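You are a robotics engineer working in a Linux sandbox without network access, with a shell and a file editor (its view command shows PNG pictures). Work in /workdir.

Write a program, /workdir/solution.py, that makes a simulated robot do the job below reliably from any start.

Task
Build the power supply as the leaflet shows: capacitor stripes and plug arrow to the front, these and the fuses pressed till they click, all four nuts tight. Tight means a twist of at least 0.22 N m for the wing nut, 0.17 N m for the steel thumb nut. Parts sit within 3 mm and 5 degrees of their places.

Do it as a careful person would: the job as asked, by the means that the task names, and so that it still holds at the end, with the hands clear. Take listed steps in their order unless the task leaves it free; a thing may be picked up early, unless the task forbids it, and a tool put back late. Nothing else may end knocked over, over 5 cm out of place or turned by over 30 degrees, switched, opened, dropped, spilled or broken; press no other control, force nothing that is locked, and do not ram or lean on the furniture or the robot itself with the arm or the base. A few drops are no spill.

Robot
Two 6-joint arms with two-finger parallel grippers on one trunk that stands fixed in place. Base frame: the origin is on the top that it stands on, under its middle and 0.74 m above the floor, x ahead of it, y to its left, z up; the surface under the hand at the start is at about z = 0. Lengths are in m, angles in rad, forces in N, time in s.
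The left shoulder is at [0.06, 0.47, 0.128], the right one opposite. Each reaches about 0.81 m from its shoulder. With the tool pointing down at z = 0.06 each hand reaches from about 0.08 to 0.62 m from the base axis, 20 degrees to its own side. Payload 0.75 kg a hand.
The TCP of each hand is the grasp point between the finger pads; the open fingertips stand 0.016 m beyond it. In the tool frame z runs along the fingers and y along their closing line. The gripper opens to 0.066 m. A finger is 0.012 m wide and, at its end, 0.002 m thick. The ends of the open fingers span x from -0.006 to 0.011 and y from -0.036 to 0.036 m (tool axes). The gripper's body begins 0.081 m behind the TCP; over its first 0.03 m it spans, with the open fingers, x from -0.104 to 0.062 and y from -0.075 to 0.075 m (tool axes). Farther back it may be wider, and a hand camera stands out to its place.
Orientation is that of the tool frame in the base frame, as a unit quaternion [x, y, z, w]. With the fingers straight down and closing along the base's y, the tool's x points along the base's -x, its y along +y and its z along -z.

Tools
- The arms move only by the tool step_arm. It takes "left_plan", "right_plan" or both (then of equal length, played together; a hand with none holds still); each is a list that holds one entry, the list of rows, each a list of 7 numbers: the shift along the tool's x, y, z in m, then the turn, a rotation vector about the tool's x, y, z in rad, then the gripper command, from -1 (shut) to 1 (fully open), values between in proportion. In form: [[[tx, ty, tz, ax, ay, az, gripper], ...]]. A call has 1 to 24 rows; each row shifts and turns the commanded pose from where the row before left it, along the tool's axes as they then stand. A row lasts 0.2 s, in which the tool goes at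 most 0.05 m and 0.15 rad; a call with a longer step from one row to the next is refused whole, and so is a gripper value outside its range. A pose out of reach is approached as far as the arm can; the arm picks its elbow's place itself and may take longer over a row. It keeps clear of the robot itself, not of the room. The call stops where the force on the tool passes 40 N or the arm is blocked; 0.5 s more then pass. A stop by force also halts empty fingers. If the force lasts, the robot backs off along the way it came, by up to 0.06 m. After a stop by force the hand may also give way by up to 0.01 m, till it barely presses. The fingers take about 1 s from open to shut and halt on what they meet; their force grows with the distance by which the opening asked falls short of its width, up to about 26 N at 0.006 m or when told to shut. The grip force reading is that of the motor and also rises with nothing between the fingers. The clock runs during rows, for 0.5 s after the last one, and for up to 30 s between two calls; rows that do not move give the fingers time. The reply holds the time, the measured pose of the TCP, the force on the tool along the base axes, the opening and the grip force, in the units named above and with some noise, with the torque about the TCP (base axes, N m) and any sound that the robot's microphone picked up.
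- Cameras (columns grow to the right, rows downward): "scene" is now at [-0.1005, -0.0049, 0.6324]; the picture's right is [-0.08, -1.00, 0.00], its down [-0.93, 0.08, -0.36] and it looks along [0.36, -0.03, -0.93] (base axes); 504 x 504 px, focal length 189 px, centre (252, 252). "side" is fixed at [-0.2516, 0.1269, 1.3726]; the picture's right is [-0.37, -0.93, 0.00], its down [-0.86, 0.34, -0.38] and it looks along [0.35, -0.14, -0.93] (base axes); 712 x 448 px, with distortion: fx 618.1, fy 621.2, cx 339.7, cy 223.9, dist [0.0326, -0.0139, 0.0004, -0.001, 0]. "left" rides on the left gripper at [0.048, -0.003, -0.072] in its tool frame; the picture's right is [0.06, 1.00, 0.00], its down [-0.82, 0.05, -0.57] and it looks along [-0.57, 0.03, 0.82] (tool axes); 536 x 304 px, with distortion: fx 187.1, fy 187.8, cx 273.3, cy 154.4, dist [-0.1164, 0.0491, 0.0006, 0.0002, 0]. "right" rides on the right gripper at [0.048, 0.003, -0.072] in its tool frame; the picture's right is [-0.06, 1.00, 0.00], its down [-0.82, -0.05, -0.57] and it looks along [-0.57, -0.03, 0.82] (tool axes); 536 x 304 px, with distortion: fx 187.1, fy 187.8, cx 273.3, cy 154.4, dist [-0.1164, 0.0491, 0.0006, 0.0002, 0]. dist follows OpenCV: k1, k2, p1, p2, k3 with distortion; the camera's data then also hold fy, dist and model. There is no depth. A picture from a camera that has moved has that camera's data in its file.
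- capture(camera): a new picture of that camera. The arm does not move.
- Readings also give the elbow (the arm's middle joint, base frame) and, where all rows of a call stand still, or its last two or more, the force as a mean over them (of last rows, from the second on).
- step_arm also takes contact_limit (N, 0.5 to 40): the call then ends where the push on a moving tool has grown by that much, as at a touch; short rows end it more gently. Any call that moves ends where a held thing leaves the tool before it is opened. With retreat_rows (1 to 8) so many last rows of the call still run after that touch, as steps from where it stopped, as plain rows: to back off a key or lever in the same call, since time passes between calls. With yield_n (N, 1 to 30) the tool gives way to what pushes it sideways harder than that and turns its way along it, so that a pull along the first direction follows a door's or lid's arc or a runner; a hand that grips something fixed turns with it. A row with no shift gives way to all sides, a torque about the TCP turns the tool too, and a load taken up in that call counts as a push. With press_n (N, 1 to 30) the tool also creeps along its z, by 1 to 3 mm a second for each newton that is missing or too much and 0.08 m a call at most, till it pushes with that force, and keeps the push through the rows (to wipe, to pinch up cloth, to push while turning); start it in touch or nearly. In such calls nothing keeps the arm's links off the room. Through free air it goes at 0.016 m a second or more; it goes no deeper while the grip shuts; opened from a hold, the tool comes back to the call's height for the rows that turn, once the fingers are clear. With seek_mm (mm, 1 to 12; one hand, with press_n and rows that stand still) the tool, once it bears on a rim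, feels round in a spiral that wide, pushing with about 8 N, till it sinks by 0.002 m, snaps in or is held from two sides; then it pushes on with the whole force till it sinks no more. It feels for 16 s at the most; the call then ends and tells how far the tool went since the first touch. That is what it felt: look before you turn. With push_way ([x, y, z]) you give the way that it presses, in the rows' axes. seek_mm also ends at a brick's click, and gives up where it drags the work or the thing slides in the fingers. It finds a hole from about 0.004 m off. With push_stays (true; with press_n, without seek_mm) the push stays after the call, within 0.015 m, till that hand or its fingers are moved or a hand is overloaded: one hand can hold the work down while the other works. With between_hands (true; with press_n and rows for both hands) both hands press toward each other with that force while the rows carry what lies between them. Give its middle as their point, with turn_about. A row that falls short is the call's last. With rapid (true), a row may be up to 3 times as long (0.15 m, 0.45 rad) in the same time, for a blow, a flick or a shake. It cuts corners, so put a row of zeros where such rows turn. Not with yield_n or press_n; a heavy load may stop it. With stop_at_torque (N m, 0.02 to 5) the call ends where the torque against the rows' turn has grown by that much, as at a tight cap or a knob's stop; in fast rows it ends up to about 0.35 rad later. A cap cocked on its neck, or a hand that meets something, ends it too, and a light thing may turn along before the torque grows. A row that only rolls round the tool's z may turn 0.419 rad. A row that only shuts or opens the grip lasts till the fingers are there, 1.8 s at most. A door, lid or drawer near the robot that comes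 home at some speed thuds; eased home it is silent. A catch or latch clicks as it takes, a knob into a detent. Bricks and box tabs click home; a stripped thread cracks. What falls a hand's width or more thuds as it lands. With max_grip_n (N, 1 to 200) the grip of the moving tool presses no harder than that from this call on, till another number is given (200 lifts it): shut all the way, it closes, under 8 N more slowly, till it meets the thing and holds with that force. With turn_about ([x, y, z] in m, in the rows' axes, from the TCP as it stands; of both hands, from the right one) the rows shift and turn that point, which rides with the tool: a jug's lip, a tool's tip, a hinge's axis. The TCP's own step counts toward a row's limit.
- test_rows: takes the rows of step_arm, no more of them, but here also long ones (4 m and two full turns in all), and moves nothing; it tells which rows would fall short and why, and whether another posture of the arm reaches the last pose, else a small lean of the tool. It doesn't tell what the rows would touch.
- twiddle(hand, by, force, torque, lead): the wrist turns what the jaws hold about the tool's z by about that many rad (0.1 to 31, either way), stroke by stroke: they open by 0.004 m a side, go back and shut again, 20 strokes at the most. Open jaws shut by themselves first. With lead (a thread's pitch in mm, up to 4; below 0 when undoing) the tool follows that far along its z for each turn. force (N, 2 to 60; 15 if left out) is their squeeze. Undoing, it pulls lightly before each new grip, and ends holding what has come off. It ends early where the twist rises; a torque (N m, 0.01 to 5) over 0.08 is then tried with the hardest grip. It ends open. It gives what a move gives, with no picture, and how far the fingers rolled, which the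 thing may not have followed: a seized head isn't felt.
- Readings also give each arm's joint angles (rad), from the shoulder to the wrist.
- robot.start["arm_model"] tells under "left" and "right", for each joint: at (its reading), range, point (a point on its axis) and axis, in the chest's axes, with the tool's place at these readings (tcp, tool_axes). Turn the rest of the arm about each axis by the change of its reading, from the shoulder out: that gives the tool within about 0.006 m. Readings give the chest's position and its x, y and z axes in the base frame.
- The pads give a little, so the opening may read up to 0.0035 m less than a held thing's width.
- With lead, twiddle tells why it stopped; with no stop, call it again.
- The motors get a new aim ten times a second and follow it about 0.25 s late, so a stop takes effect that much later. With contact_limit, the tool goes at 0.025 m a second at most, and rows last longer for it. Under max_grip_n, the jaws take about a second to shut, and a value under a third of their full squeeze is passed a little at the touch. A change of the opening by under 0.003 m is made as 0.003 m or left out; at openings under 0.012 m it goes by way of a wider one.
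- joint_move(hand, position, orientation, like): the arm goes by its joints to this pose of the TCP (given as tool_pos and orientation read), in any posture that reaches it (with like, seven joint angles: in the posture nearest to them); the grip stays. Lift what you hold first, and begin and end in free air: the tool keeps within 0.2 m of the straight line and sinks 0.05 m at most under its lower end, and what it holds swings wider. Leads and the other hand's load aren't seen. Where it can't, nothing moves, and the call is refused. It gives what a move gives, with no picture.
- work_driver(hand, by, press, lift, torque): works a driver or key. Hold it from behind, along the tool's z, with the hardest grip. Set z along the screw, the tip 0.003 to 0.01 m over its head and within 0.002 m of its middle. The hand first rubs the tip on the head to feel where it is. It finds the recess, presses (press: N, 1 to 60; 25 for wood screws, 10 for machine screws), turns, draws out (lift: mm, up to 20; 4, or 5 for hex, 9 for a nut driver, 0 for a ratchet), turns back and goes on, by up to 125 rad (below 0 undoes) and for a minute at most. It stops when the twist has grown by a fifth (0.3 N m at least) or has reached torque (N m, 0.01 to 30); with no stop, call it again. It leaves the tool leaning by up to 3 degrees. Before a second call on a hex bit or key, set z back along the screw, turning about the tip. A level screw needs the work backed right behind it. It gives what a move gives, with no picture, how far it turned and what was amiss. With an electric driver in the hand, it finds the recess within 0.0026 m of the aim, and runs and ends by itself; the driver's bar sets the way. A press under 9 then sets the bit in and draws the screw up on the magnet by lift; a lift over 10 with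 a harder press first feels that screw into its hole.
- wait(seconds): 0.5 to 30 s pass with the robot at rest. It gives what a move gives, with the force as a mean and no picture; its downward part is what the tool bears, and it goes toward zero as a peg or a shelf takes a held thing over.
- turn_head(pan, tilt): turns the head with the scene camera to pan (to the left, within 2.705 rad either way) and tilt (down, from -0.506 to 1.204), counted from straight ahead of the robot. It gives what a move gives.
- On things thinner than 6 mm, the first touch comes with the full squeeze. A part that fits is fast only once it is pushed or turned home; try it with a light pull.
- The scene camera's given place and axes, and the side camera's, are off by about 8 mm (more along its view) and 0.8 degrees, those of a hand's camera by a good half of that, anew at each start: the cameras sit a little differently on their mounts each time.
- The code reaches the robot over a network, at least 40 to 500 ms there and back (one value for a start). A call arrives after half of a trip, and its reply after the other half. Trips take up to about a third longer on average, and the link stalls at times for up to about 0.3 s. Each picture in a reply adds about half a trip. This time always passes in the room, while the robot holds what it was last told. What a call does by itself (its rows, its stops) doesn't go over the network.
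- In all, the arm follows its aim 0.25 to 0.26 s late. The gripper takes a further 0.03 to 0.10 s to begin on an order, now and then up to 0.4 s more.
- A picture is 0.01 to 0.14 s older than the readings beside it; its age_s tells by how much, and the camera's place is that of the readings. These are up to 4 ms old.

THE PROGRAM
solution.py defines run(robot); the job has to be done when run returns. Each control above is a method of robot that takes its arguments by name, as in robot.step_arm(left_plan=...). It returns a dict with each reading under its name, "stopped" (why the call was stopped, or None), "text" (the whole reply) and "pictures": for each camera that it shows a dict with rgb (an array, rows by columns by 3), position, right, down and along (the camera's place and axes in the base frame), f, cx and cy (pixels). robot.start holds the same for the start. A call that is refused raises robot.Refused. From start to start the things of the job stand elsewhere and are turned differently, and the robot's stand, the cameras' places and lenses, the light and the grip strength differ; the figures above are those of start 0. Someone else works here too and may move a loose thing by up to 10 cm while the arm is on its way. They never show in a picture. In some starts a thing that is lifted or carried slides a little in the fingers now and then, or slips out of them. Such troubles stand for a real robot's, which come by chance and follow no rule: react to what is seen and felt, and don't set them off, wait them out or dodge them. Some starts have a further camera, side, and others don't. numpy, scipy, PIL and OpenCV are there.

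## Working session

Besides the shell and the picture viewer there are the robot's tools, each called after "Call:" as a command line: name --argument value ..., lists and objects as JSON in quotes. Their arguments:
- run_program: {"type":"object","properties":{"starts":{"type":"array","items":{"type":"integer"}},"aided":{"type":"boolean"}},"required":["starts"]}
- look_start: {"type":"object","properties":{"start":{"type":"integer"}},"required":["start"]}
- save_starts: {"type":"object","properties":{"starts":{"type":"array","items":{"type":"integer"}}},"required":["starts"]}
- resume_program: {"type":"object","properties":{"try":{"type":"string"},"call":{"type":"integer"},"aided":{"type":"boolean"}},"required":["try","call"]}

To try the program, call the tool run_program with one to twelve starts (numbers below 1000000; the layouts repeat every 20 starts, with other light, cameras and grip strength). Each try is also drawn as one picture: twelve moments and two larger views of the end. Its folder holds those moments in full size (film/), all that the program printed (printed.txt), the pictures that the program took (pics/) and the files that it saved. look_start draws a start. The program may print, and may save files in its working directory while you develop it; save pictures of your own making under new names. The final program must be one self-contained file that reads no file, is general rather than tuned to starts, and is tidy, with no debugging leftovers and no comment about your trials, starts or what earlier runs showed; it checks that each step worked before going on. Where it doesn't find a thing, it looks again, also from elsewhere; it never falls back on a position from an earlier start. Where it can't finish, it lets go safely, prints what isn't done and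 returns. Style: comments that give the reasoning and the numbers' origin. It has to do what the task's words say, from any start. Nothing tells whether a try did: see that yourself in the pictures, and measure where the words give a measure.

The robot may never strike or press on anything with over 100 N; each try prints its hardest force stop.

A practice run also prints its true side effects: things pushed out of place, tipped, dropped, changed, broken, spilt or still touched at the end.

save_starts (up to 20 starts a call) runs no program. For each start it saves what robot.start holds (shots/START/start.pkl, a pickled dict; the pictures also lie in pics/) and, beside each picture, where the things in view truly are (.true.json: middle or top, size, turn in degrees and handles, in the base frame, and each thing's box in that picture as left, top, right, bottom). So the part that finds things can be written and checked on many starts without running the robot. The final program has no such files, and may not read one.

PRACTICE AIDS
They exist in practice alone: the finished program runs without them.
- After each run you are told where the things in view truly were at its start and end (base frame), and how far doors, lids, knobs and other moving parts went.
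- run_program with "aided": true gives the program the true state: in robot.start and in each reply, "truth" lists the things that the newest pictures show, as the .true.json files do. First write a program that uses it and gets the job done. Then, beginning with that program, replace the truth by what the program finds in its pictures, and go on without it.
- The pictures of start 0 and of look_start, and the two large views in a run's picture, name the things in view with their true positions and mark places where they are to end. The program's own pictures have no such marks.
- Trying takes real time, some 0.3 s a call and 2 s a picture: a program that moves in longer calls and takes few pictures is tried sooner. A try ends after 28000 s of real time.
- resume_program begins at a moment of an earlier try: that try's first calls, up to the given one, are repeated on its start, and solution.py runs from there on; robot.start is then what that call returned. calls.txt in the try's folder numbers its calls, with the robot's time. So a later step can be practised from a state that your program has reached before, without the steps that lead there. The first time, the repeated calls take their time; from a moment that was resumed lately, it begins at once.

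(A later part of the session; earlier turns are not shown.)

```bash
cd /workdir && ls && wc -l solution.py src/*.py && awk 'length>120 {print FILENAME": "FNR": "$0}' src/*.py
```

```text
dev
keep
pics
runs
shots
solution.py
src
start0
states
  1801 solution.py
    84 src/a_base.py
    68 src/b_shape.py
   218 src/c_kinds.py
    88 src/d_view.py
   261 src/e_arm.py
   299 src/f_world.py
   152 src/g_bench.py
   336 src/h_hands.py
   303 src/i_job.py
    17 src/z_run.py
  3627 total
src/f_world.py: 175:         guesses = np.random.default_rng(0).multivariate_normal(np.zeros(6), prior, int(min(6 * (blur / reach) ** 2, 50)))
src/f_world.py: 278:             seen = (points - sign * widths * outward) @ relative[:, :3, :3].transpose(0, 2, 1) + relative[:, None, :3, 3]
src/h_hands.py: 107:             TRACE('say', 'FIND', thing.kind.name, spot, thing.pose is not None and (thing.pose[:3, 3], turn_of(thing.pose[:3, :3]) * 57.3))
src/i_job.py: 155:         TRACE('say', '  left', self.seen.get(thing), scores[:5].max(), scores[5:].max(), (inverse(self.seat()) @ thing.pose)[:3, 3])
src/i_job.py: 270:             TRACE('say', '  stroke', turned, free, carry(inverse(arm.tool()), self.seat()[:3, 3]), arm.torque[2], self.span, arm.opening, arm.force.round())
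src/i_job.py: 298:             TRACE('say', '  tighten', twist, np.array(readings), arm.opening, carry(inverse(arm.tool()), self.seat()[:3, 3]))
```

```bash
cd /workdir && cat src/a_base.py src/b_shape.py src/c_kinds.py
```

```text
"""Builds the power supply in the leaflet's order.

The arms' readings are off by some mm and degrees, while the holes leave about half a mm of play.
So the hands' cameras measure everything: a model of each part's edges is fitted to the pictures,
and one filter learns from these fits both where the parts are and what the arms' errors are. What
error is left is taken care of by touch: short steps down, and a fresh try where a part stalls.

Every step is checked: a grip by the fingers' opening and a picture, a fit by the depth reached,
a push fit by its click, and a nut by the twist that the wrist bears.
"""
import cv2
import numpy as np
from scipy.spatial.transform import Rotation

# ---------------------------------------------------------------------------------------------
# Poses. Lengths are in mm throughout; only the calls to the robot are in m.
# ---------------------------------------------------------------------------------------------
X, Y, Z = np.eye(3)
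DOWN = np.diag([-1.0, 1.0, -1.0])  # fingers straight down, closing along the base's y


class Failed(Exception):
    """A step that could not be brought to its end."""


def turn(vector):
    return cv2.Rodrigues(np.asarray(vector, float))[0]


def turn_of(matrix):
    return Rotation.from_matrix(matrix).as_rotvec()


def pose(place=(0, 0, 0), axes=np.eye(3)):
    result = np.eye(4)
    result[:3, :3], result[:3, 3] = axes, place
    return result


def inverse(frame):
    return pose(-frame[:3, 3] @ frame[:3, :3], frame[:3, :3].T)


def carry(frame, points):
    """Points given in a frame, in the frame's parent."""
    return np.asarray(points, float) @ frame[:3, :3].T + frame[:3, 3]


def nudged(frame, step):
    """The frame shifted and turned by six numbers along its own axes."""
    return frame @ pose(step[:3], turn(step[3:]))


def raised(frame, height):
    return pose(height * Z) @ frame


def backed(tool, distance):
    return tool @ pose(-distance * Z)


def spun(frame, angle):
    return frame @ pose(axes=turn(Z * angle))


def heading(frame):
    return np.arctan2(frame[1, 0], frame[0, 0])


def wrapped(angle, period=2 * np.pi):
    return (angle + period / 2) % period - period / 2


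def length(vectors):
    return np.linalg.norm(vectors, axis=-1)


def unit(vectors):
    return vectors / (length(vectors)[..., None] + 1e-12)


def dot(a, b):
    return (a * b).sum(-1)


# ---------------------------------------------------------------------------------------------
# What the parts look like.
# ---------------------------------------------------------------------------------------------
# A cue weighs log red, green and blue, so that it does not depend on the exposure. It falls
# from the inner side of an edge to the outer one.
LIGHT = np.array([0.34, 0.33, 0.33])
WARM = np.array([1.0, 0.0, -1.0])  # anything against the blue tray
RED = np.array([1.0, -1.0, 0.0])
GREEN = np.array([-0.3, 1.0, -0.7])
YELLOW = np.array([-0.2, 1.0, -0.8])
ANY, FAR, NEAR = 0, -1, 1  # an edge counts always, or only on the side away from / toward the camera


class Shape:
    """A kind of thing in its own frame (z up): edges to measure it by, solids that hide and block."""

    def __init__(self):
        self.edges = np.zeros((0, 15))  # point, tangent, outward, cue, rod radius, side, curve number
        self.solids = np.zeros((0, 7))  # middle, half sizes, 1 for an upright cylinder / 0 for a box
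        self.curves = 0

    def _curve(self, points, tangent, outward, cue, radius, side):
        rows = np.zeros((len(points), 15))
        rows[:, :3], rows[:, 3:6], rows[:, 6:9] = points, tangent, outward
        rows[:, 9:] = *cue, radius, side, self.curves
        self.edges = np.vstack([self.edges, rows])
        self.curves += 1

    def line(self, a, b, outward, cue, side=ANY, radius=0.0):
        span = np.subtract(b, a, dtype=float)
        points = np.linspace(a, b, int(3 + length(span) / 4))
        self._curve(points, unit(span), outward, cue, radius, side)

    def rod(self, a, b, radius, cue):
        """The two outlines of a cylinder, which move round it with the view."""
        self.line(a, b, 0, cue, radius=radius)
        self.line(b, a, 0, cue, radius=radius)

    def ring(self, middle, radius, cue, side=ANY):
        angle = np.linspace(0, 2 * np.pi, int(14 + 1.5 * radius), endpoint=False)
        outward = np.c_[np.cos(angle), np.sin(angle), 0 * angle]
        self._curve(middle + radius * outward, np.cross(Z, outward), outward, cue, 0, side)

    def frame(self, middle, half_x, half_y, cue, side=ANY, corner=1.5):
        """A level rectangle, without so many mm at each corner."""
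        for out, along, reach, half in ((X, Y, half_x, half_y), (Y, X, half_y, half_x)):
            for sign in (1, -1):
                centre, run = middle + sign * reach * out, (half - corner) * along
                self.line(centre - run, centre + run, sign * out, cue, side)

    def box(self, x, y, half_x, half_y, low, high, is_round=0):
        row = x, y, (low + high) / 2, half_x, half_y, (high - low) / 2, is_round
        self.solids = np.vstack([self.solids, row])

    def drum(self, x, y, radius, low, high):
        self.box(x, y, radius, radius, low, high, 1)

    def seen_from(self, eye):
        """The edge points, their outward directions and which of them count from this eye."""
        point, tangent, outward = self.edges[:, :3], self.edges[:, 3:6], self.edges[:, 6:9]
        radius, side = self.edges[:, 12:13], self.edges[:, 13]
        across = np.cross(tangent, eye - point)
        outward = np.where(radius > 0, unit(across), outward)
        grazing = np.sqrt(np.maximum(1 - (radius / (length(across)[..., None] + 1e-9)) ** 2, 0.1))
        point = point + outward * radius / grazing
        return point, outward, side * dot(eye - point, outward) >= 0


class Kind(Shape):
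    """A shape with what is needed to find it and to take it.

    count    how many the leaflet lists
    rests    heights of its origin over the tray's floor: on its holder, if it has one, and off it
    radius   of a circle round it, seen from above
    period   the turn about z after which it looks the same (0 if it is round)
    width    what the fingers span; they close along its y, on the last of its solids
    tips     the height in its frame down to which the fingertips go
    face     the height of the face that it is searched by
    marks    (cue, region, other region, contrast): the cue is that much higher in the first region
    """

    def __init__(self, name, count, rests, radius, period, width, tips, face, marks):
        super().__init__()
        self.name, self.count, self.rests, self.radius, self.period = name, count, rests, radius, period
        self.width, self.tips, self.face, self.marks = width, tips, face, marks

    @property
    def top(self):
        return (self.solids[:, 2] + self.solids[:, 5]).max()


def band(inner, outer):
    return lambda x, y: (np.hypot(x, y) >= inner) & (np.hypot(x, y) <= outer)


def patch(half_x, half_y, *middles):
    return lambda x, y: np.any([(abs(x - a) <= half_x) & (abs(y - b) <= half_y) for a, b in middles], 0)


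# All dimensions below are the kit's own, measured by fitting these edges to close pictures. The
# contrasts are typical ones; a search accepts about half of them.
FLOOR = 5.0  # the tray's floor over the table
BOLTS = [(-37, 72), (37, 72)]  # on the chassis, whose origin is the middle of its plate's top
BOLT_TOP = 40.7
BOARD_PLACE = np.array([0.0, -39.0, 14.0])
CORNERS = [(-53, 53), (53, -53), (53, 53), (-53, -53)]  # the board's holes; the first two get the nuts
STUD_TOPS = [24.0, 24.0, 20.5, 20.5]
BOARD_TOP = 1.8  # on the board, whose origin is the middle of its underside
FUSE_CLIPS = [(-27, 22), (-27, -22)]
CAPACITOR_RINGS = [(30, 22), (30, -22)]
PLUG_SOCKET = (-48, -14)


def chassis_kind():
    sides, middle = patch(60, 6, (0, 126), (0, -126)), patch(60, 8, (0, 98), (0, -98))
    kind = Kind("chassis", 1, [9], 140, np.pi, 0, 0, 0, [
        (WARM, middle, sides, 0.7),
        (WARM, patch(6, 90, (64, 0)), patch(5, 90, (90, 0)), 0.7),
        (LIGHT, patch(60, 100, (0, 0)), sides, 0.5)])
    kind.line((76.6, -88, 0), (76.6, 88, 0), X, WARM, FAR)
    kind.line((-76.6, -105, 0), (-76.6, 105, 0), -X, LIGHT, FAR)
    kind.line((-76.5, -105, 20.4), (-76.5, 105, 20.4), -X, LIGHT, NEAR)  # the front panel's top
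    for sign in (1, -1):
        kind.line((-55, sign * 111.6, 0), (55, sign * 111.6, 0), sign * Y, WARM, FAR)
        kind.line((-55, sign * 112, 0), (55, sign * 112, 0), sign * Y, LIGHT, NEAR)
    posts = [(x, y, BOLT_TOP, 2.75) for x, y in BOLTS]
    posts += [(x, y + BOARD_PLACE[1], top, 2.35) for (x, y), top in zip(CORNERS, STUD_TOPS)]
    for x, y, top, radius in posts:
        kind.rod((x, y, 2), (x, y, top - 4), radius, -LIGHT)
        kind.drum(x, y, radius, 0, top)
    kind.box(0, 0, 76.6, 111.6, -9, 0)
    kind.box(-78, 0, 1.5, 112, -9, 20.4)
    kind.box(-94, -25, 15, 65, -9, 10)  # the display and the controls
    return kind


def board_kind():
    kind = Kind("board", 1, [10, 0], 87, 2 * np.pi, 48, 13, BOARD_TOP, [
        (GREEN, patch(4, 45, (55, 0), (-55, 0)), patch(2, 45, (66, 0), (-66, 0)), 0.5),
        (GREEN, patch(45, 4, (0, 55), (0, -55)), patch(45, 2, (0, 66), (0, -66)), 0.5),
        (LIGHT, patch(18, 36, (-38, 0)), patch(18, 36, (30, 0)), 0.4)])
    kind.frame(1.9 * Z, 60.8, 60.8, GREEN, FAR, 4)
    kind.frame(1.0 * Z, 60.8, 60.8, GREEN, NEAR, 4)
    for x, y in CORNERS:
        kind.ring(np.array([x, y, 1.6]), 3.1, -GREEN)
    socket = np.array([*PLUG_SOCKET, 8.8])
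    kind.frame(socket, 8.8, 14.8, LIGHT)
    kind.frame(socket, 6.4, 12.4, -LIGHT)
    kind.box(*PLUG_SOCKET, 8.8, 14.8, 0, 8.8)
    for x, y in CAPACITOR_RINGS:
        kind.ring(np.array([x, y, 6.3]), 15.2, -GREEN, FAR)
        kind.drum(x, y, 15.2, 0, 6.3)
    for x, y in FUSE_CLIPS:
        for end in (y - 12.5, y + 12.5):
            kind.box(x, end, 6.5, 3, 0, 9.6)
            for sign in (1, -1):
                kind.line((x + sign * 6.5, end - 2, 9.6), (x + sign * 6.5, end + 2, 9.6), sign * X, -GREEN, FAR)
    kind.box(0, 0, 60.8, 60.8, 1, BOARD_TOP)
    kind.box(0, 0, 7, 24, 0, 32)  # the heat sink, by which it is carried
    return kind


def washer_kind(name, radius, cue, contrast):
    outside = band(radius + 2, radius + 6)
    kind = Kind(name, 2, [9, 0], radius, 0, 2 * radius, -4, 3, [
        (cue, band(radius - 6, radius - 2), outside, contrast),
        (cue, band(6, 11), outside, contrast)])
    kind.ring(2.9 * Z, radius, cue, FAR)
    kind.ring(2.0 * Z, radius, cue, NEAR)
    kind.ring(2.9 * Z, 3.5, -cue, NEAR)
    kind.drum(0, 0, radius - 0.5, 0, 2.9)
    return kind


def transformer_kind():
    kind = Kind("transformer", 2, [0], 29, 0, 58, 7, 27, [
        (RED, band(16, 24), band(5, 11), 0.7),
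        (RED, band(16, 24), band(36, 42), 1.0)])
    kind.ring(27.1 * Z, 3.66, -LIGHT)
    kind.ring(27.1 * Z, 12.9, -WARM)
    kind.ring(25.7 * Z, 27.6, WARM, FAR)
    kind.ring(20.1 * Z, 29.1, RED, NEAR)  # copper over the yellow band
    kind.drum(0, 0, 29, 0, 20)
    kind.drum(0, 0, 25, 0, 25.7)
    return kind


def wing_nut_kind():
    """Its wings lie along its x. It is taken by the hub: fingers that slide off the wings' ends undo it."""
    tray = patch(8, 3, (0, 12), (0, -12))
    kind = Kind("wing nut", 2, [0], 17, np.pi, 13.6, 3, 9, [
        (LIGHT, band(3.8, 6), band(0, 2.2), 1.0),
        (WARM, band(3.8, 6), tray, 0.6),
        (WARM, patch(4, 1.5, (12, 0), (-12, 0)), tray, 0.35)])
    kind.ring(8.9 * Z, 3.03, -LIGHT)
    kind.ring(8.9 * Z, 6.8, WARM, FAR)
    for end in (1, -1):
        for sign in (1, -1):
            kind.line((end * 8, sign * 1.45, 10.5), (end * 11, sign * 1.45, 15.5), sign * Y, WARM)
            kind.line((end * 12, sign * 1.45, 16.7), (end * 15, sign * 1.45, 16.7), sign * Y, WARM)
        kind.box(end * 14.3, 0, 2.7, 1.45, 9, 16.7)
        kind.box(end * 9, 0, 2.7, 1.45, 3, 10)
    kind.drum(0, 0, 6.8, 0, 8.9)
    return kind


def spacer_kind():
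    kind = Kind("spacer", 4, [0], 6.5, 0, 13, 2.5, 14, [
        (LIGHT, band(3.5, 5.7), band(0, 2), 1.0),
        (LIGHT, band(3.5, 5.7), band(8, 11), 0.6)])
    kind.ring(14 * Z, 2.8, -LIGHT)
    kind.ring(14 * Z, 6.55, WARM, FAR)
    kind.ring(0.2 * Z, 6.55, WARM, NEAR)
    kind.drum(0, 0, 6.5, 0, 14)
    return kind


def thumb_nut_kind():
    kind = Kind("thumb nut", 2, [0], 12, 0, 24, 3, 14, [
        (LIGHT, band(4, 10), band(0, 1.8), 1.0),
        (WARM, band(8, 10.5), band(14, 18), 0.6)])
    kind.ring(14 * Z, 2.52, -LIGHT)
    kind.ring(14 * Z, 11.6, WARM)
    kind.drum(0, 0, 11.6, 0, 14)
    return kind


def fuse_kind():
    glass, beside = patch(8, 2, (0, 0)), patch(7, 1.5, (0, 6), (0, -6))
    kind = Kind("fuse", 2, [11, 3], 16, np.pi, 6, -4.5, 1, [
        (LIGHT, glass, beside, 0.45),
        (WARM, glass, beside, 0.5),
        (GREEN, glass, beside, 0.16),  # unlike its pink cradle
        (LIGHT, patch(2, 2, (13, 0), (-13, 0)), patch(2, 2, (20, 0), (-20, 0)), 0.5)])
    kind.rod((-15, 0, 0), (15, 0, 0), 2.8, LIGHT)
    for sign in (1, -1):
        for end, side in ((15.9, FAR), (16.5, NEAR)):  # the near end shows its face, and so looks longer
            kind.line((sign * end, -1.2, 2.8), (sign * end, 1.2, 2.8), sign * X, LIGHT, side)
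    kind.box(0, 0, 15.9, 2, -3, 2)
    return kind


def capacitor_kind():
    """Its stripe is on its -x side, so it is the right way round when it lies along the board's axes."""
    kind = Kind("capacitor", 2, [0], 12.5, 2 * np.pi, 25, 24, 40, [
        (LIGHT, band(0, 8.5), band(10.5, 12.2), 0.7),
        (WARM, band(0, 8.5), band(10.5, 12.2), 0.6),
        (LIGHT, patch(1, 2.5, (-11, 0)), band(10.5, 12.2), 0.6)])
    kind.ring(40 * Z, 9.65, LIGHT)
    kind.ring(39.5 * Z, 12.3, -LIGHT, FAR)
    kind.rod((0, 0, 9), (0, 0, 37), 12.3, -LIGHT)
    for sign in (1, -1):
        kind.line((-11.2, sign * 5.45, 9), (-11.2, sign * 5.45, 35), sign * Y, WARM)
    kind.drum(0, 0, 12.3, 0, 39.5)
    return kind


def plug_kind():
    """Its arrow points along its -x."""
    body = patch(4, 2, (0, 8.5), (0, -8.5))
    kind = Kind("plug", 1, [0], 13.5, 2 * np.pi, 24, 10, 22, [
        (RED, body, band(19, 23), 1.0),
        (RED, body, patch(2, 1.5, (1, 0)), 0.6),
        (RED, patch(1, 1, (-3, 3.2), (-3, -3.2)), patch(1, 1, (2.7, 3), (2.7, -3)), 0.45)])
    kind.frame(22 * Z, 5.7, 11.75, RED, FAR)
    kind.frame(0.4 * Z, 5.7, 11.75, RED, NEAR)
    arrow = np.array([[-4.5, 0, 22], [3.85, -5, 22], [3.85, 5, 22]])
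    for a, b in zip(arrow, np.roll(arrow, -1, 0)):
        kind.line(a + 0.15 * (b - a), b - 0.15 * (b - a), unit(np.cross(b - a, Z)), -RED)
    kind.box(0, 0, 5.7, 11.75, 0, 22)
    return kind


CHASSIS, BOARD, TRANSFORMER = chassis_kind(), board_kind(), transformer_kind()
PAD, DISC = washer_kind("pad", 26, RED, 1.2), washer_kind("clamp disc", 23, YELLOW, 0.9)
WING_NUT, THUMB_NUT, SPACER = wing_nut_kind(), thumb_nut_kind(), spacer_kind()
FUSE, CAPACITOR, PLUG = fuse_kind(), capacitor_kind(), plug_kind()
# The most telling kinds are searched first, and their places are then ruled out for the others.
LOOSE_KINDS = [BOARD, TRANSFORMER, PAD, DISC, PLUG, THUMB_NUT, CAPACITOR, WING_NUT, SPACER, FUSE]

# A finger as its hand's camera sees it, in the tool's frame with y counted from its inner face.
FINGER_OUTLINE = np.array([[-34, 9, -66], [-19.7, 5.3, -30.7], [-1.8, 0.4, 17.1], [6.6, 1.5, 18.2],
                           [14.3, 17.8, -18], [20.5, 25, -36], [22, 90, -36], [-34, 90, -66]])
TIP = 16.0  # the fingertips stand so far beyond the TCP
```

```bash
cd /workdir && cat src/d_view.py src/e_arm.py
```

```text
# ---------------------------------------------------------------------------------------------
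# Pictures.
# ---------------------------------------------------------------------------------------------
class View:
    """One picture with its lens; a hand's picture also keeps the arm's state."""

    def __init__(self, picture, arm=None):
        self.rgb = picture["rgb"].astype(np.float32)
        self.focal = np.array([picture["f"], picture.get("fy", picture["f"])])
        self.centre = np.array([picture["cx"], picture["cy"]]) - 0.5  # pixel middles are whole numbers
        self.bend = picture.get("dist", np.zeros(5))
        axes = np.array([picture["right"], picture["down"], picture["along"]]).T
        self.told = pose(1000 * np.asarray(picture["position"]), turn(turn_of(axes)))
        self.arm, self.fingers = arm, None
        if arm:
            self.joints, self.opening = arm.joints, arm.opening

    def locate(self):
        """Takes the joints from the camera's told place, which is newer than the last readings."""
        self.joints = self.arm.solve(self.told @ inverse(self.arm.told_mount), self.joints, true=False)
        self.fingers = None

    def pixels(self, points):
        """Where points of the camera's frame lie in the picture (OpenCV's lens model)."""
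        k1, k2, p1, p2, k3 = self.bend
        depth = np.maximum(points[..., 2], 1.0)
        x, y = points[..., 0] / depth, points[..., 1] / depth
        r = x * x + y * y
        gain = 1 + r * (k1 + r * (k2 + r * k3))
        bent = [x * gain + 2 * p1 * x * y + p2 * (r + 2 * x * x), y * gain + p1 * (r + 2 * y * y) + 2 * p2 * x * y]
        return np.stack(bent, -1) * self.focal + self.centre

    def colours(self, pixels):
        grid = np.clip(pixels, -9, 9999).astype(np.float32)
        return np.maximum(cv2.remap(self.rgb, grid, None, cv2.INTER_CUBIC, borderMode=cv2.BORDER_REPLICATE), 0)

    def blackness(self, pixels):
        """1 in and beside wide black patches, which mostly are the robot's own arms, and else 0."""
        wide = cv2.erode((self.rgb.max(2) < 55).astype(np.uint8), np.ones((5, 5)))
        return cv2.remap(cv2.dilate(wide, np.ones((13, 13))), pixels.astype(np.float32), None, cv2.INTER_NEAREST)

    @staticmethod
    def _cell(points):
        """A cell of a 900 x 600 raster without lens bend, in which the fingers' edges are straight."""
        return np.round(points[..., :2] / np.maximum(points[..., 2:], 1.0) * 200 + (450, 300)).astype(np.int32)

    def shows(self, points, pixels):
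        """Which points of the camera's frame are inside the picture and clear of the fingers."""
        size = np.array(self.rgb.shape[1::-1])
        clear = (points[..., 2] > 15) & (pixels > 3).all(-1) & (pixels < size - 4).all(-1)
        if self.arm:
            if self.fingers is None:
                self.fingers = np.zeros((600, 900), np.uint8)
                for sign in (1, -1):
                    outline = (FINGER_OUTLINE + Y * self.opening / 2) * (1, sign, 1)
                    corners = [self._cell(carry(inverse(self.arm.mount()), outline))]
                    cv2.fillPoly(self.fingers, corners, 1)
                    cv2.polylines(self.fingers, corners, True, 1, 5)  # the blur reaches 2 px farther
            cell = np.clip(self._cell(points), 0, (899, 599))
            clear &= self.fingers[cell[..., 1], cell[..., 0]] == 0
        return clear

    def edge_offsets(self, pixels, normals, cues, reach):
        """Per point, how far along its normal the edge with its cue lies, and whether there is one."""
        steps = np.arange(-reach - 2.5, reach + 2.51, 0.5)
        strip = self.colours(pixels[:, None] + normals[:, None] * steps[:, None])
        cue = dot(np.log(strip + 12), cues[:, None])  # 12 grey levels keep the grain of black in bounds
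        fall = cue[:, 3:-7] - cue[:, 7:-3]
        sharp = length(strip[:, 4:-6] - strip[:, 6:-4])
        merit = np.maximum(fall, 0) * np.sqrt(sharp) * np.exp(-0.5 * (steps[5:-5] / reach) ** 2)
        best, each = merit.argmax(1), np.arange(len(pixels))
        # To a fraction of a pixel: the centroid of the slope of the colour that changes there.
        near = strip[each[:, None], best[:, None] + np.arange(1, 10)]
        slope = dot(near[:, :-2] - near[:, 2:], unit(near[:, 2] - near[:, 6])[:, None])
        weight = np.maximum(slope - 0.4 * slope.max(1, keepdims=True), 0) + 1e-9
        offset = steps[best + 5] + weight @ np.arange(-1.5, 1.6, 0.5) / weight.sum(1)
        return offset, (fall[each, best] > 0.09) & (slope.max(1) > 7)

    def edge_strengths(self, pixels, normals):
        """Per point, from -1 to 1, how much more the colour changes along its normal than across it.

        This needs no cue, so it also serves where the background is unknown and metal mirrors it.
        """
        ways = np.stack([normals, normals[:, ::-1] * (1, -1)], 1)
        ahead, behind = (np.log(self.colours(pixels[:, None] + sign * 0.9 * ways) + 12) for sign in (1, -1))
        along, across = length(ahead - behind).T
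        return (along - across) / (along + across + 0.4)

# ---------------------------------------------------------------------------------------------
# The arms.
# ---------------------------------------------------------------------------------------------
MOVING = [0, 1, 3, 4, 5, 6]  # the third of the seven readings is not a joint
# What makes the true hand differ from the read one, with its likely size: the zeros of the six
# joints, the shift and turn of the camera on its mount, and the shift and tilt of the arm's foot.
ERROR_SPREAD = np.array([0.015, 0.008, 0.006, 0.04, 0.04, 0.04, 4, 4, 6, 0.006, 0.006, 0.006,
                         8, 4, 3, 0.006, 0.006, 0.0001])
STIFFNESS = np.array([290, 290, 240, 100, 100, 30.0])  # N m / rad, from force readings against lag
SCATTER = np.array([1.3, 1.9, 2.6, 1.9, 3.4, 2.0]) / 1000  # rad, of where each joint stops after like moves


class Arm:
    """Moves the true tool, given what is known of the errors, in spite of the joints' friction."""

    def __init__(self, robot, hand):
        self.robot, self.hand = robot, hand
        start, model = robot.start, robot.start["arm_model"][hand]
        chest = pose(1000 * np.array(start["chest position"]), turn(turn_of(np.transpose(start["chest axes"]))))
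        self.zero, self.limits = np.array(model["at"])[MOVING], np.array(model["range"])[MOVING]
        self.points = carry(chest, 1000 * np.array(model["point"])[MOVING])
        self.axes = unit(np.array(model["axis"])[MOVING]) @ chest[:3, :3].T
        self.end = chest @ pose(1000 * np.array(model["tcp"]), turn(turn_of(np.transpose(model["tool_axes"]))))
        self.clockwise = np.sign(self.axes[5] @ self.end[:3, 2])  # the way of the last joint that tightens a nut
        self.errors = np.zeros(18)
        self.slot = None  # where its errors lie in the world's covariance
        self.joints = self.zero.copy()
        self.aim = None  # the commanded joints; the robot doesn't tell them
        self.friction = np.ones(6)  # relative to the typical one
        self.sense = np.zeros(6)  # the way each joint was last driven
        self.lag_doubt = np.diag(np.repeat([0, 0.25 ** 2], 6))  # covariance of commanded pose and friction
        self.push = 0.0  # N, with which the tool is to bear down; below 0 for a load
        self.grip = 1.0
        self.first_rows = []  # to be played ahead of the next move
        self.clicked = False  # set by a click that is heard
        self.mounts = []
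        self.read(start)
        self.lose_aim()

    # Kinematics

    def chain(self, joints):
        """The tool's pose, the joints' axes and points on them, without errors."""
        axes, points, frame = np.zeros((6, 3)), np.zeros((6, 3)), np.eye(4)
        for i, (axis, point) in enumerate(zip(self.axes, self.points)):
            axes[i], points[i] = frame[:3, :3] @ axis, carry(frame, point)
            spin = turn(axis * (joints[i] - self.zero[i]))
            frame = frame @ pose(point - spin @ point, spin)
        return frame @ self.end, axes, points

    def foot(self):
        tilt, shoulder = turn(self.errors[15:]), self.points[1]
        return pose(shoulder - tilt @ shoulder + self.errors[12:15], tilt)

    def tool(self, joints=None):
        """The true pose of the tool at these readings of the joints, or at the present ones."""
        return self.foot() @ self.chain((self.joints if joints is None else joints) + self.errors[:6])[0]

    def mount(self):
        """The true pose of the camera in the tool's frame."""
        told = self.told_mount
        return pose(told[:3, 3] + self.errors[6:9], turn(self.errors[9:12]) @ told[:3, :3])

    def jacobian(self, joints, point):
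        """The shift of a point that rides on the tool, and the tool's turn, per turn of each joint."""
        _, axes, points = self.chain(joints + self.errors[:6])
        axes = axes @ self.foot()[:3, :3].T
        return np.vstack([np.cross(axes, point - carry(self.foot(), points)).T, axes.T])

    def error_jacobian(self, joints, point):
        """The same for a point that rides on the camera, per change of each of the 18 errors."""
        tool, none = self.tool(joints), np.zeros((3, 3))
        axes, eye = tool[:3, :3], carry(tool, self.mount()[:3, 3])
        return np.hstack([self.jacobian(joints, point), np.block([
            [axes, np.cross(axes.T, point - eye).T, np.eye(3), np.cross(np.eye(3), point - self.points[1]).T],
            [none, axes, none, np.eye(3)]])])

    def solve(self, target, joints, true=True):
        """The joint readings, near the given ones, that bring the true (or the read) tool to a pose."""
        offsets = self.errors[:6] if true else 0
        target = inverse(self.foot()) @ target if true else target
        joints = joints + offsets
        for _ in range(40):
            frame, axes, points = self.chain(joints)
            miss = np.r_[target[:3, 3] - frame[:3, 3], turn_of(target[:3, :3] @ frame[:3, :3].T)]
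            step = np.linalg.solve(np.vstack([np.cross(axes, frame[:3, 3] - points).T, axes.T]), miss)
            joints = joints + step / max(1, abs(step).max() / 0.4)
            if abs(step).max() < 1e-4:
                return joints - offsets
        raise Failed(f"out of the {self.hand} arm's reach")

    def posture(self, target):
        """The joints for a pose, with the wrist's roll wound into its range."""
        joints = self.solve(target, self.joints)
        joints[5] = wrapped(joints[5])
        if (joints < self.limits[:, 0] + 0.06).any() or (joints > self.limits[:, 1] - 0.06).any():
            raise Failed(f"out of the {self.hand} arm's reach")
        return joints

    # Readings

    def read(self, reply):
        def get(name):
            return np.array(reply[f"{self.hand}_{name}"], float)

        self.reply = self.listen(reply)
        self.told = pose(1000 * get("tool_pos"), Rotation.from_quat(get("orientation")).as_matrix())
        # The angles are rounded to 1 mrad, half a mm at the tool; the tool's pose refines them.
        coarse = get("joint angles")[MOVING]
        frame, axes, points = self.chain(coarse)
        weight = np.repeat([1 / 0.05, 1 / 0.0008], 3)
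        slope = np.vstack([np.cross(axes, frame[:3, 3] - points).T, axes.T]) * weight[:, None]
        miss = np.r_[self.told[:3, 3] - frame[:3, 3], turn_of(self.told[:3, :3] @ frame[:3, :3].T)] * weight
        self.joints = coarse + np.linalg.solve(slope.T @ slope + np.eye(6) / 0.0004 ** 2, slope.T @ miss)
        self.force = get("mean force" if f"{self.hand}_mean force" in reply else "contact_force")
        self.torque = get("torque")
        self.opening = 1000 * float(get("grip_width"))

    def listen(self, reply):
        self.clicked |= any(sound in str(reply.get("heard")) for sound in ("snap", "click"))
        return reply

    def touches(self):
        """Whether the tool bears on something. On the way down through free air, friction reads as 1 to 3 N."""
        return self.force[2] - min(self.push, 0) > 3.5

    def tugs(self):
        """Whether the tool pulls at something. On the way up through free air, friction reads as 1 to 5 N."""
        return self.force[2] - min(self.push, 0) < -6.0

    def wound(self):
        """How far the wrist is rolled from the middle of its range, the way that tightens a nut."""
        return self.clockwise * self.joints[5]

    def look(self):
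        view = View(self.listen(self.robot.capture(camera=self.hand))["pictures"][self.hand], self)
        # The camera's told place on the hand: readings are rounded, so all pictures so far are averaged.
        self.mounts.append(inverse(self.told) @ view.told)
        if len(self.mounts) <= SURVEY_VIEWS:
            mean = np.mean(self.mounts, 0)
            self.told_mount = pose(mean[:3, 3], turn(turn_of(mean[:3, :3])))
        return view

    # Motion

    def lag(self, joints):
        """How far each joint's command leads it (rad): for the sag, and for the friction against either way.

        Both were fitted to readings in free air. The shoulder's grow with the weight's lever, for
        which the reaches of elbow and wrist stand.
        """
        frame, axes, points = self.chain(joints)
        lever = (points[2] + points[4] - 2 * points[1]) @ np.cross(axes[1], Z) / 1000
        sag = np.array([0, 3.3 - 28.6 * lever, -4, 0, 0, 0])
        sag -= self.push * np.cross(axes, frame[:3, 3] - points)[:, 2] / STIFFNESS
        return sag / 1000, np.array([2.5, 5.2 + 13.7 * lever, 6.3, 1.8, 3.9, 2.6]) / 1000

    def command(self, joints, sense):
        sag, friction = self.lag(joints)
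        return joints + sag + friction * self.friction * sense

    def send(self, aims, rest=0):
        """Plays commanded joints, one per row, then so many still rows. Tells whether all were played."""
        rows, last = [], self.chain(self.aim)[0]
        for aim in aims:
            frame = self.chain(aim)[0]
            step = inverse(last) @ frame
            shift, spin = step[:3, 3], turn_of(step[:3, :3])
            parts = int(max(length(shift) / 49, length(spin) / 0.149)) + 1  # a row's limits
            for part in range(parts):
                rows.append([*(shift / parts / 1000) @ turn(spin * part / parts), *spin / parts, self.grip])
            last, self.aim = frame, aim.copy()
        return self.play(rows + [[0, 0, 0, 0, 0, 0, self.grip]] * rest)

    def play(self, rows, **options):
        rows, self.first_rows = self.first_rows + rows, []
        for first in range(0, len(rows), 24):
            plan = [[float(number) for number in row] for row in rows[first:first + 24]]
            self.read(self.robot.step_arm(**{f"{self.hand}_plan": [plan]}, **options))
            if self.reply["stopped"] or "out of reach" in self.reply["text"]:
                self.lose_aim()
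                return False
        return True

    def lose_aim(self):
        """After a stop the robot commands about the pose that it is in."""
        self.sense = np.zeros(6)
        self.aim = self.command(self.joints, self.sense)
        slope = self.jacobian(self.joints, np.zeros(3)) * (0.002, 0.01, 0.006, 0.003, 0.005, 0.005)
        self.lag_doubt[:6, :6] += slope @ slope.T

    def follow(self, path, rest=0):
        """Drives the joints along a path. Each command leads by the friction against the way ahead."""
        path = np.array([self.joints, *path])
        senses, sense = [], self.sense
        for i in range(1, len(path)):
            ahead = path[min(i + 1, len(path) - 1)] - path[max(i - 2, 0)]
            sense = np.where(abs(ahead) > 0.0012, np.sign(ahead), 0.5 * sense)
            senses.append(sense)
        aims = [self.command(joints, sense) for joints, sense in zip(path[1:], senses)]
        if abs(senses[0] - self.sense)[1:3].max() > 0.6:
            # The big joints' slack is taken up first, or the wrist would swing out before they start.
            aims.insert(0, self.command(path[0], 0.8 * senses[0]))
        self.sense = sense
        done = self.send(aims, rest)
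        if done and self.push <= 0 and not self.touches():
            self.learn(path)
        return done

    def learn(self, path):
        """Corrects aim and friction by where the joints came to rest (a Kalman filter).

        Rows are steps from the last commanded pose, so an error in that pose stays one rigid shift and turn.
        """
        twist = self.jacobian(self.joints, np.zeros(3))
        drift = twist * (0.0006 + 0.002 * min(abs(path[-1] - path[0])[:5].max(), 1))
        self.lag_doubt[:6, :6] += drift @ drift.T
        friction = self.lag(self.joints)[1]
        driven = (([self.joints, path[-1]] - path[0]) * self.sense > 0.004).any(0) & (abs(self.sense) == 1)
        miss = self.aim - self.command(self.joints, self.sense)
        slope = np.hstack([np.linalg.inv(twist), np.diag(friction * self.sense)])
        expected = slope @ self.lag_doubt @ slope.T + np.diag((SCATTER + ~driven * friction) ** 2)
        gain = self.lag_doubt @ slope.T @ np.linalg.inv(expected)
        self.lag_doubt -= gain @ expected @ gain.T
        self.aim -= slope[:, :6] @ gain[:6] @ miss
        self.friction = np.clip(self.friction + gain[6:] @ miss, 0.4, 2)

    def path(self, targets, step):
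        """Joints along straight lines through true tool poses, so many mm apart."""
        path = [self.joints]
        for target in targets:
            first, last = path[-1], self.posture(target)
            start = self.tool(first)[:3, 3]
            count = int(max(length(target[:3, 3] - start) / step, length(last - first) / 0.135)) + 1
            for share in np.arange(1, count) / count:
                guess = first + share * (last - first)
                between = pose(start + share * (target[:3, 3] - start), self.tool(guess)[:3, :3])
                path.append(self.solve(between, guess))
            path.append(last)
        return path[1:]

    def move(self, *targets, step=35, rest=0):
        return self.follow(self.path(targets, step), rest)

    def roll(self, angle, pace=0.4, rest=0, **options):
        """Turns the last joint alone, above 0 clockwise from above. Tells whether it went all the way."""
        count = int(abs(angle) / pace) + 1
        self.aim[5] += self.clockwise * angle
        return self.play([[0, 0, 0, 0, 0, step, self.grip] for step in [angle / count] * count + [0] * rest], **options)

    def relax(self, rest=0):
        """Takes the lead out of the command, so that the tool bears on nothing and gives way to all sides."""
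        self.push, self.sense = 0.0, np.zeros(6)
        return self.send([self.command(self.joints, self.sense)], rest)

    def set_opening(self, opening, wait=True):
        """Takes effect with the next move, which may wait for the fingers."""
        self.grip = float(np.clip(opening / 33 - 1, -1, 1))
        self.first_rows = [[0, 0, 0, 0, 0, 0, self.grip]] * wait
```

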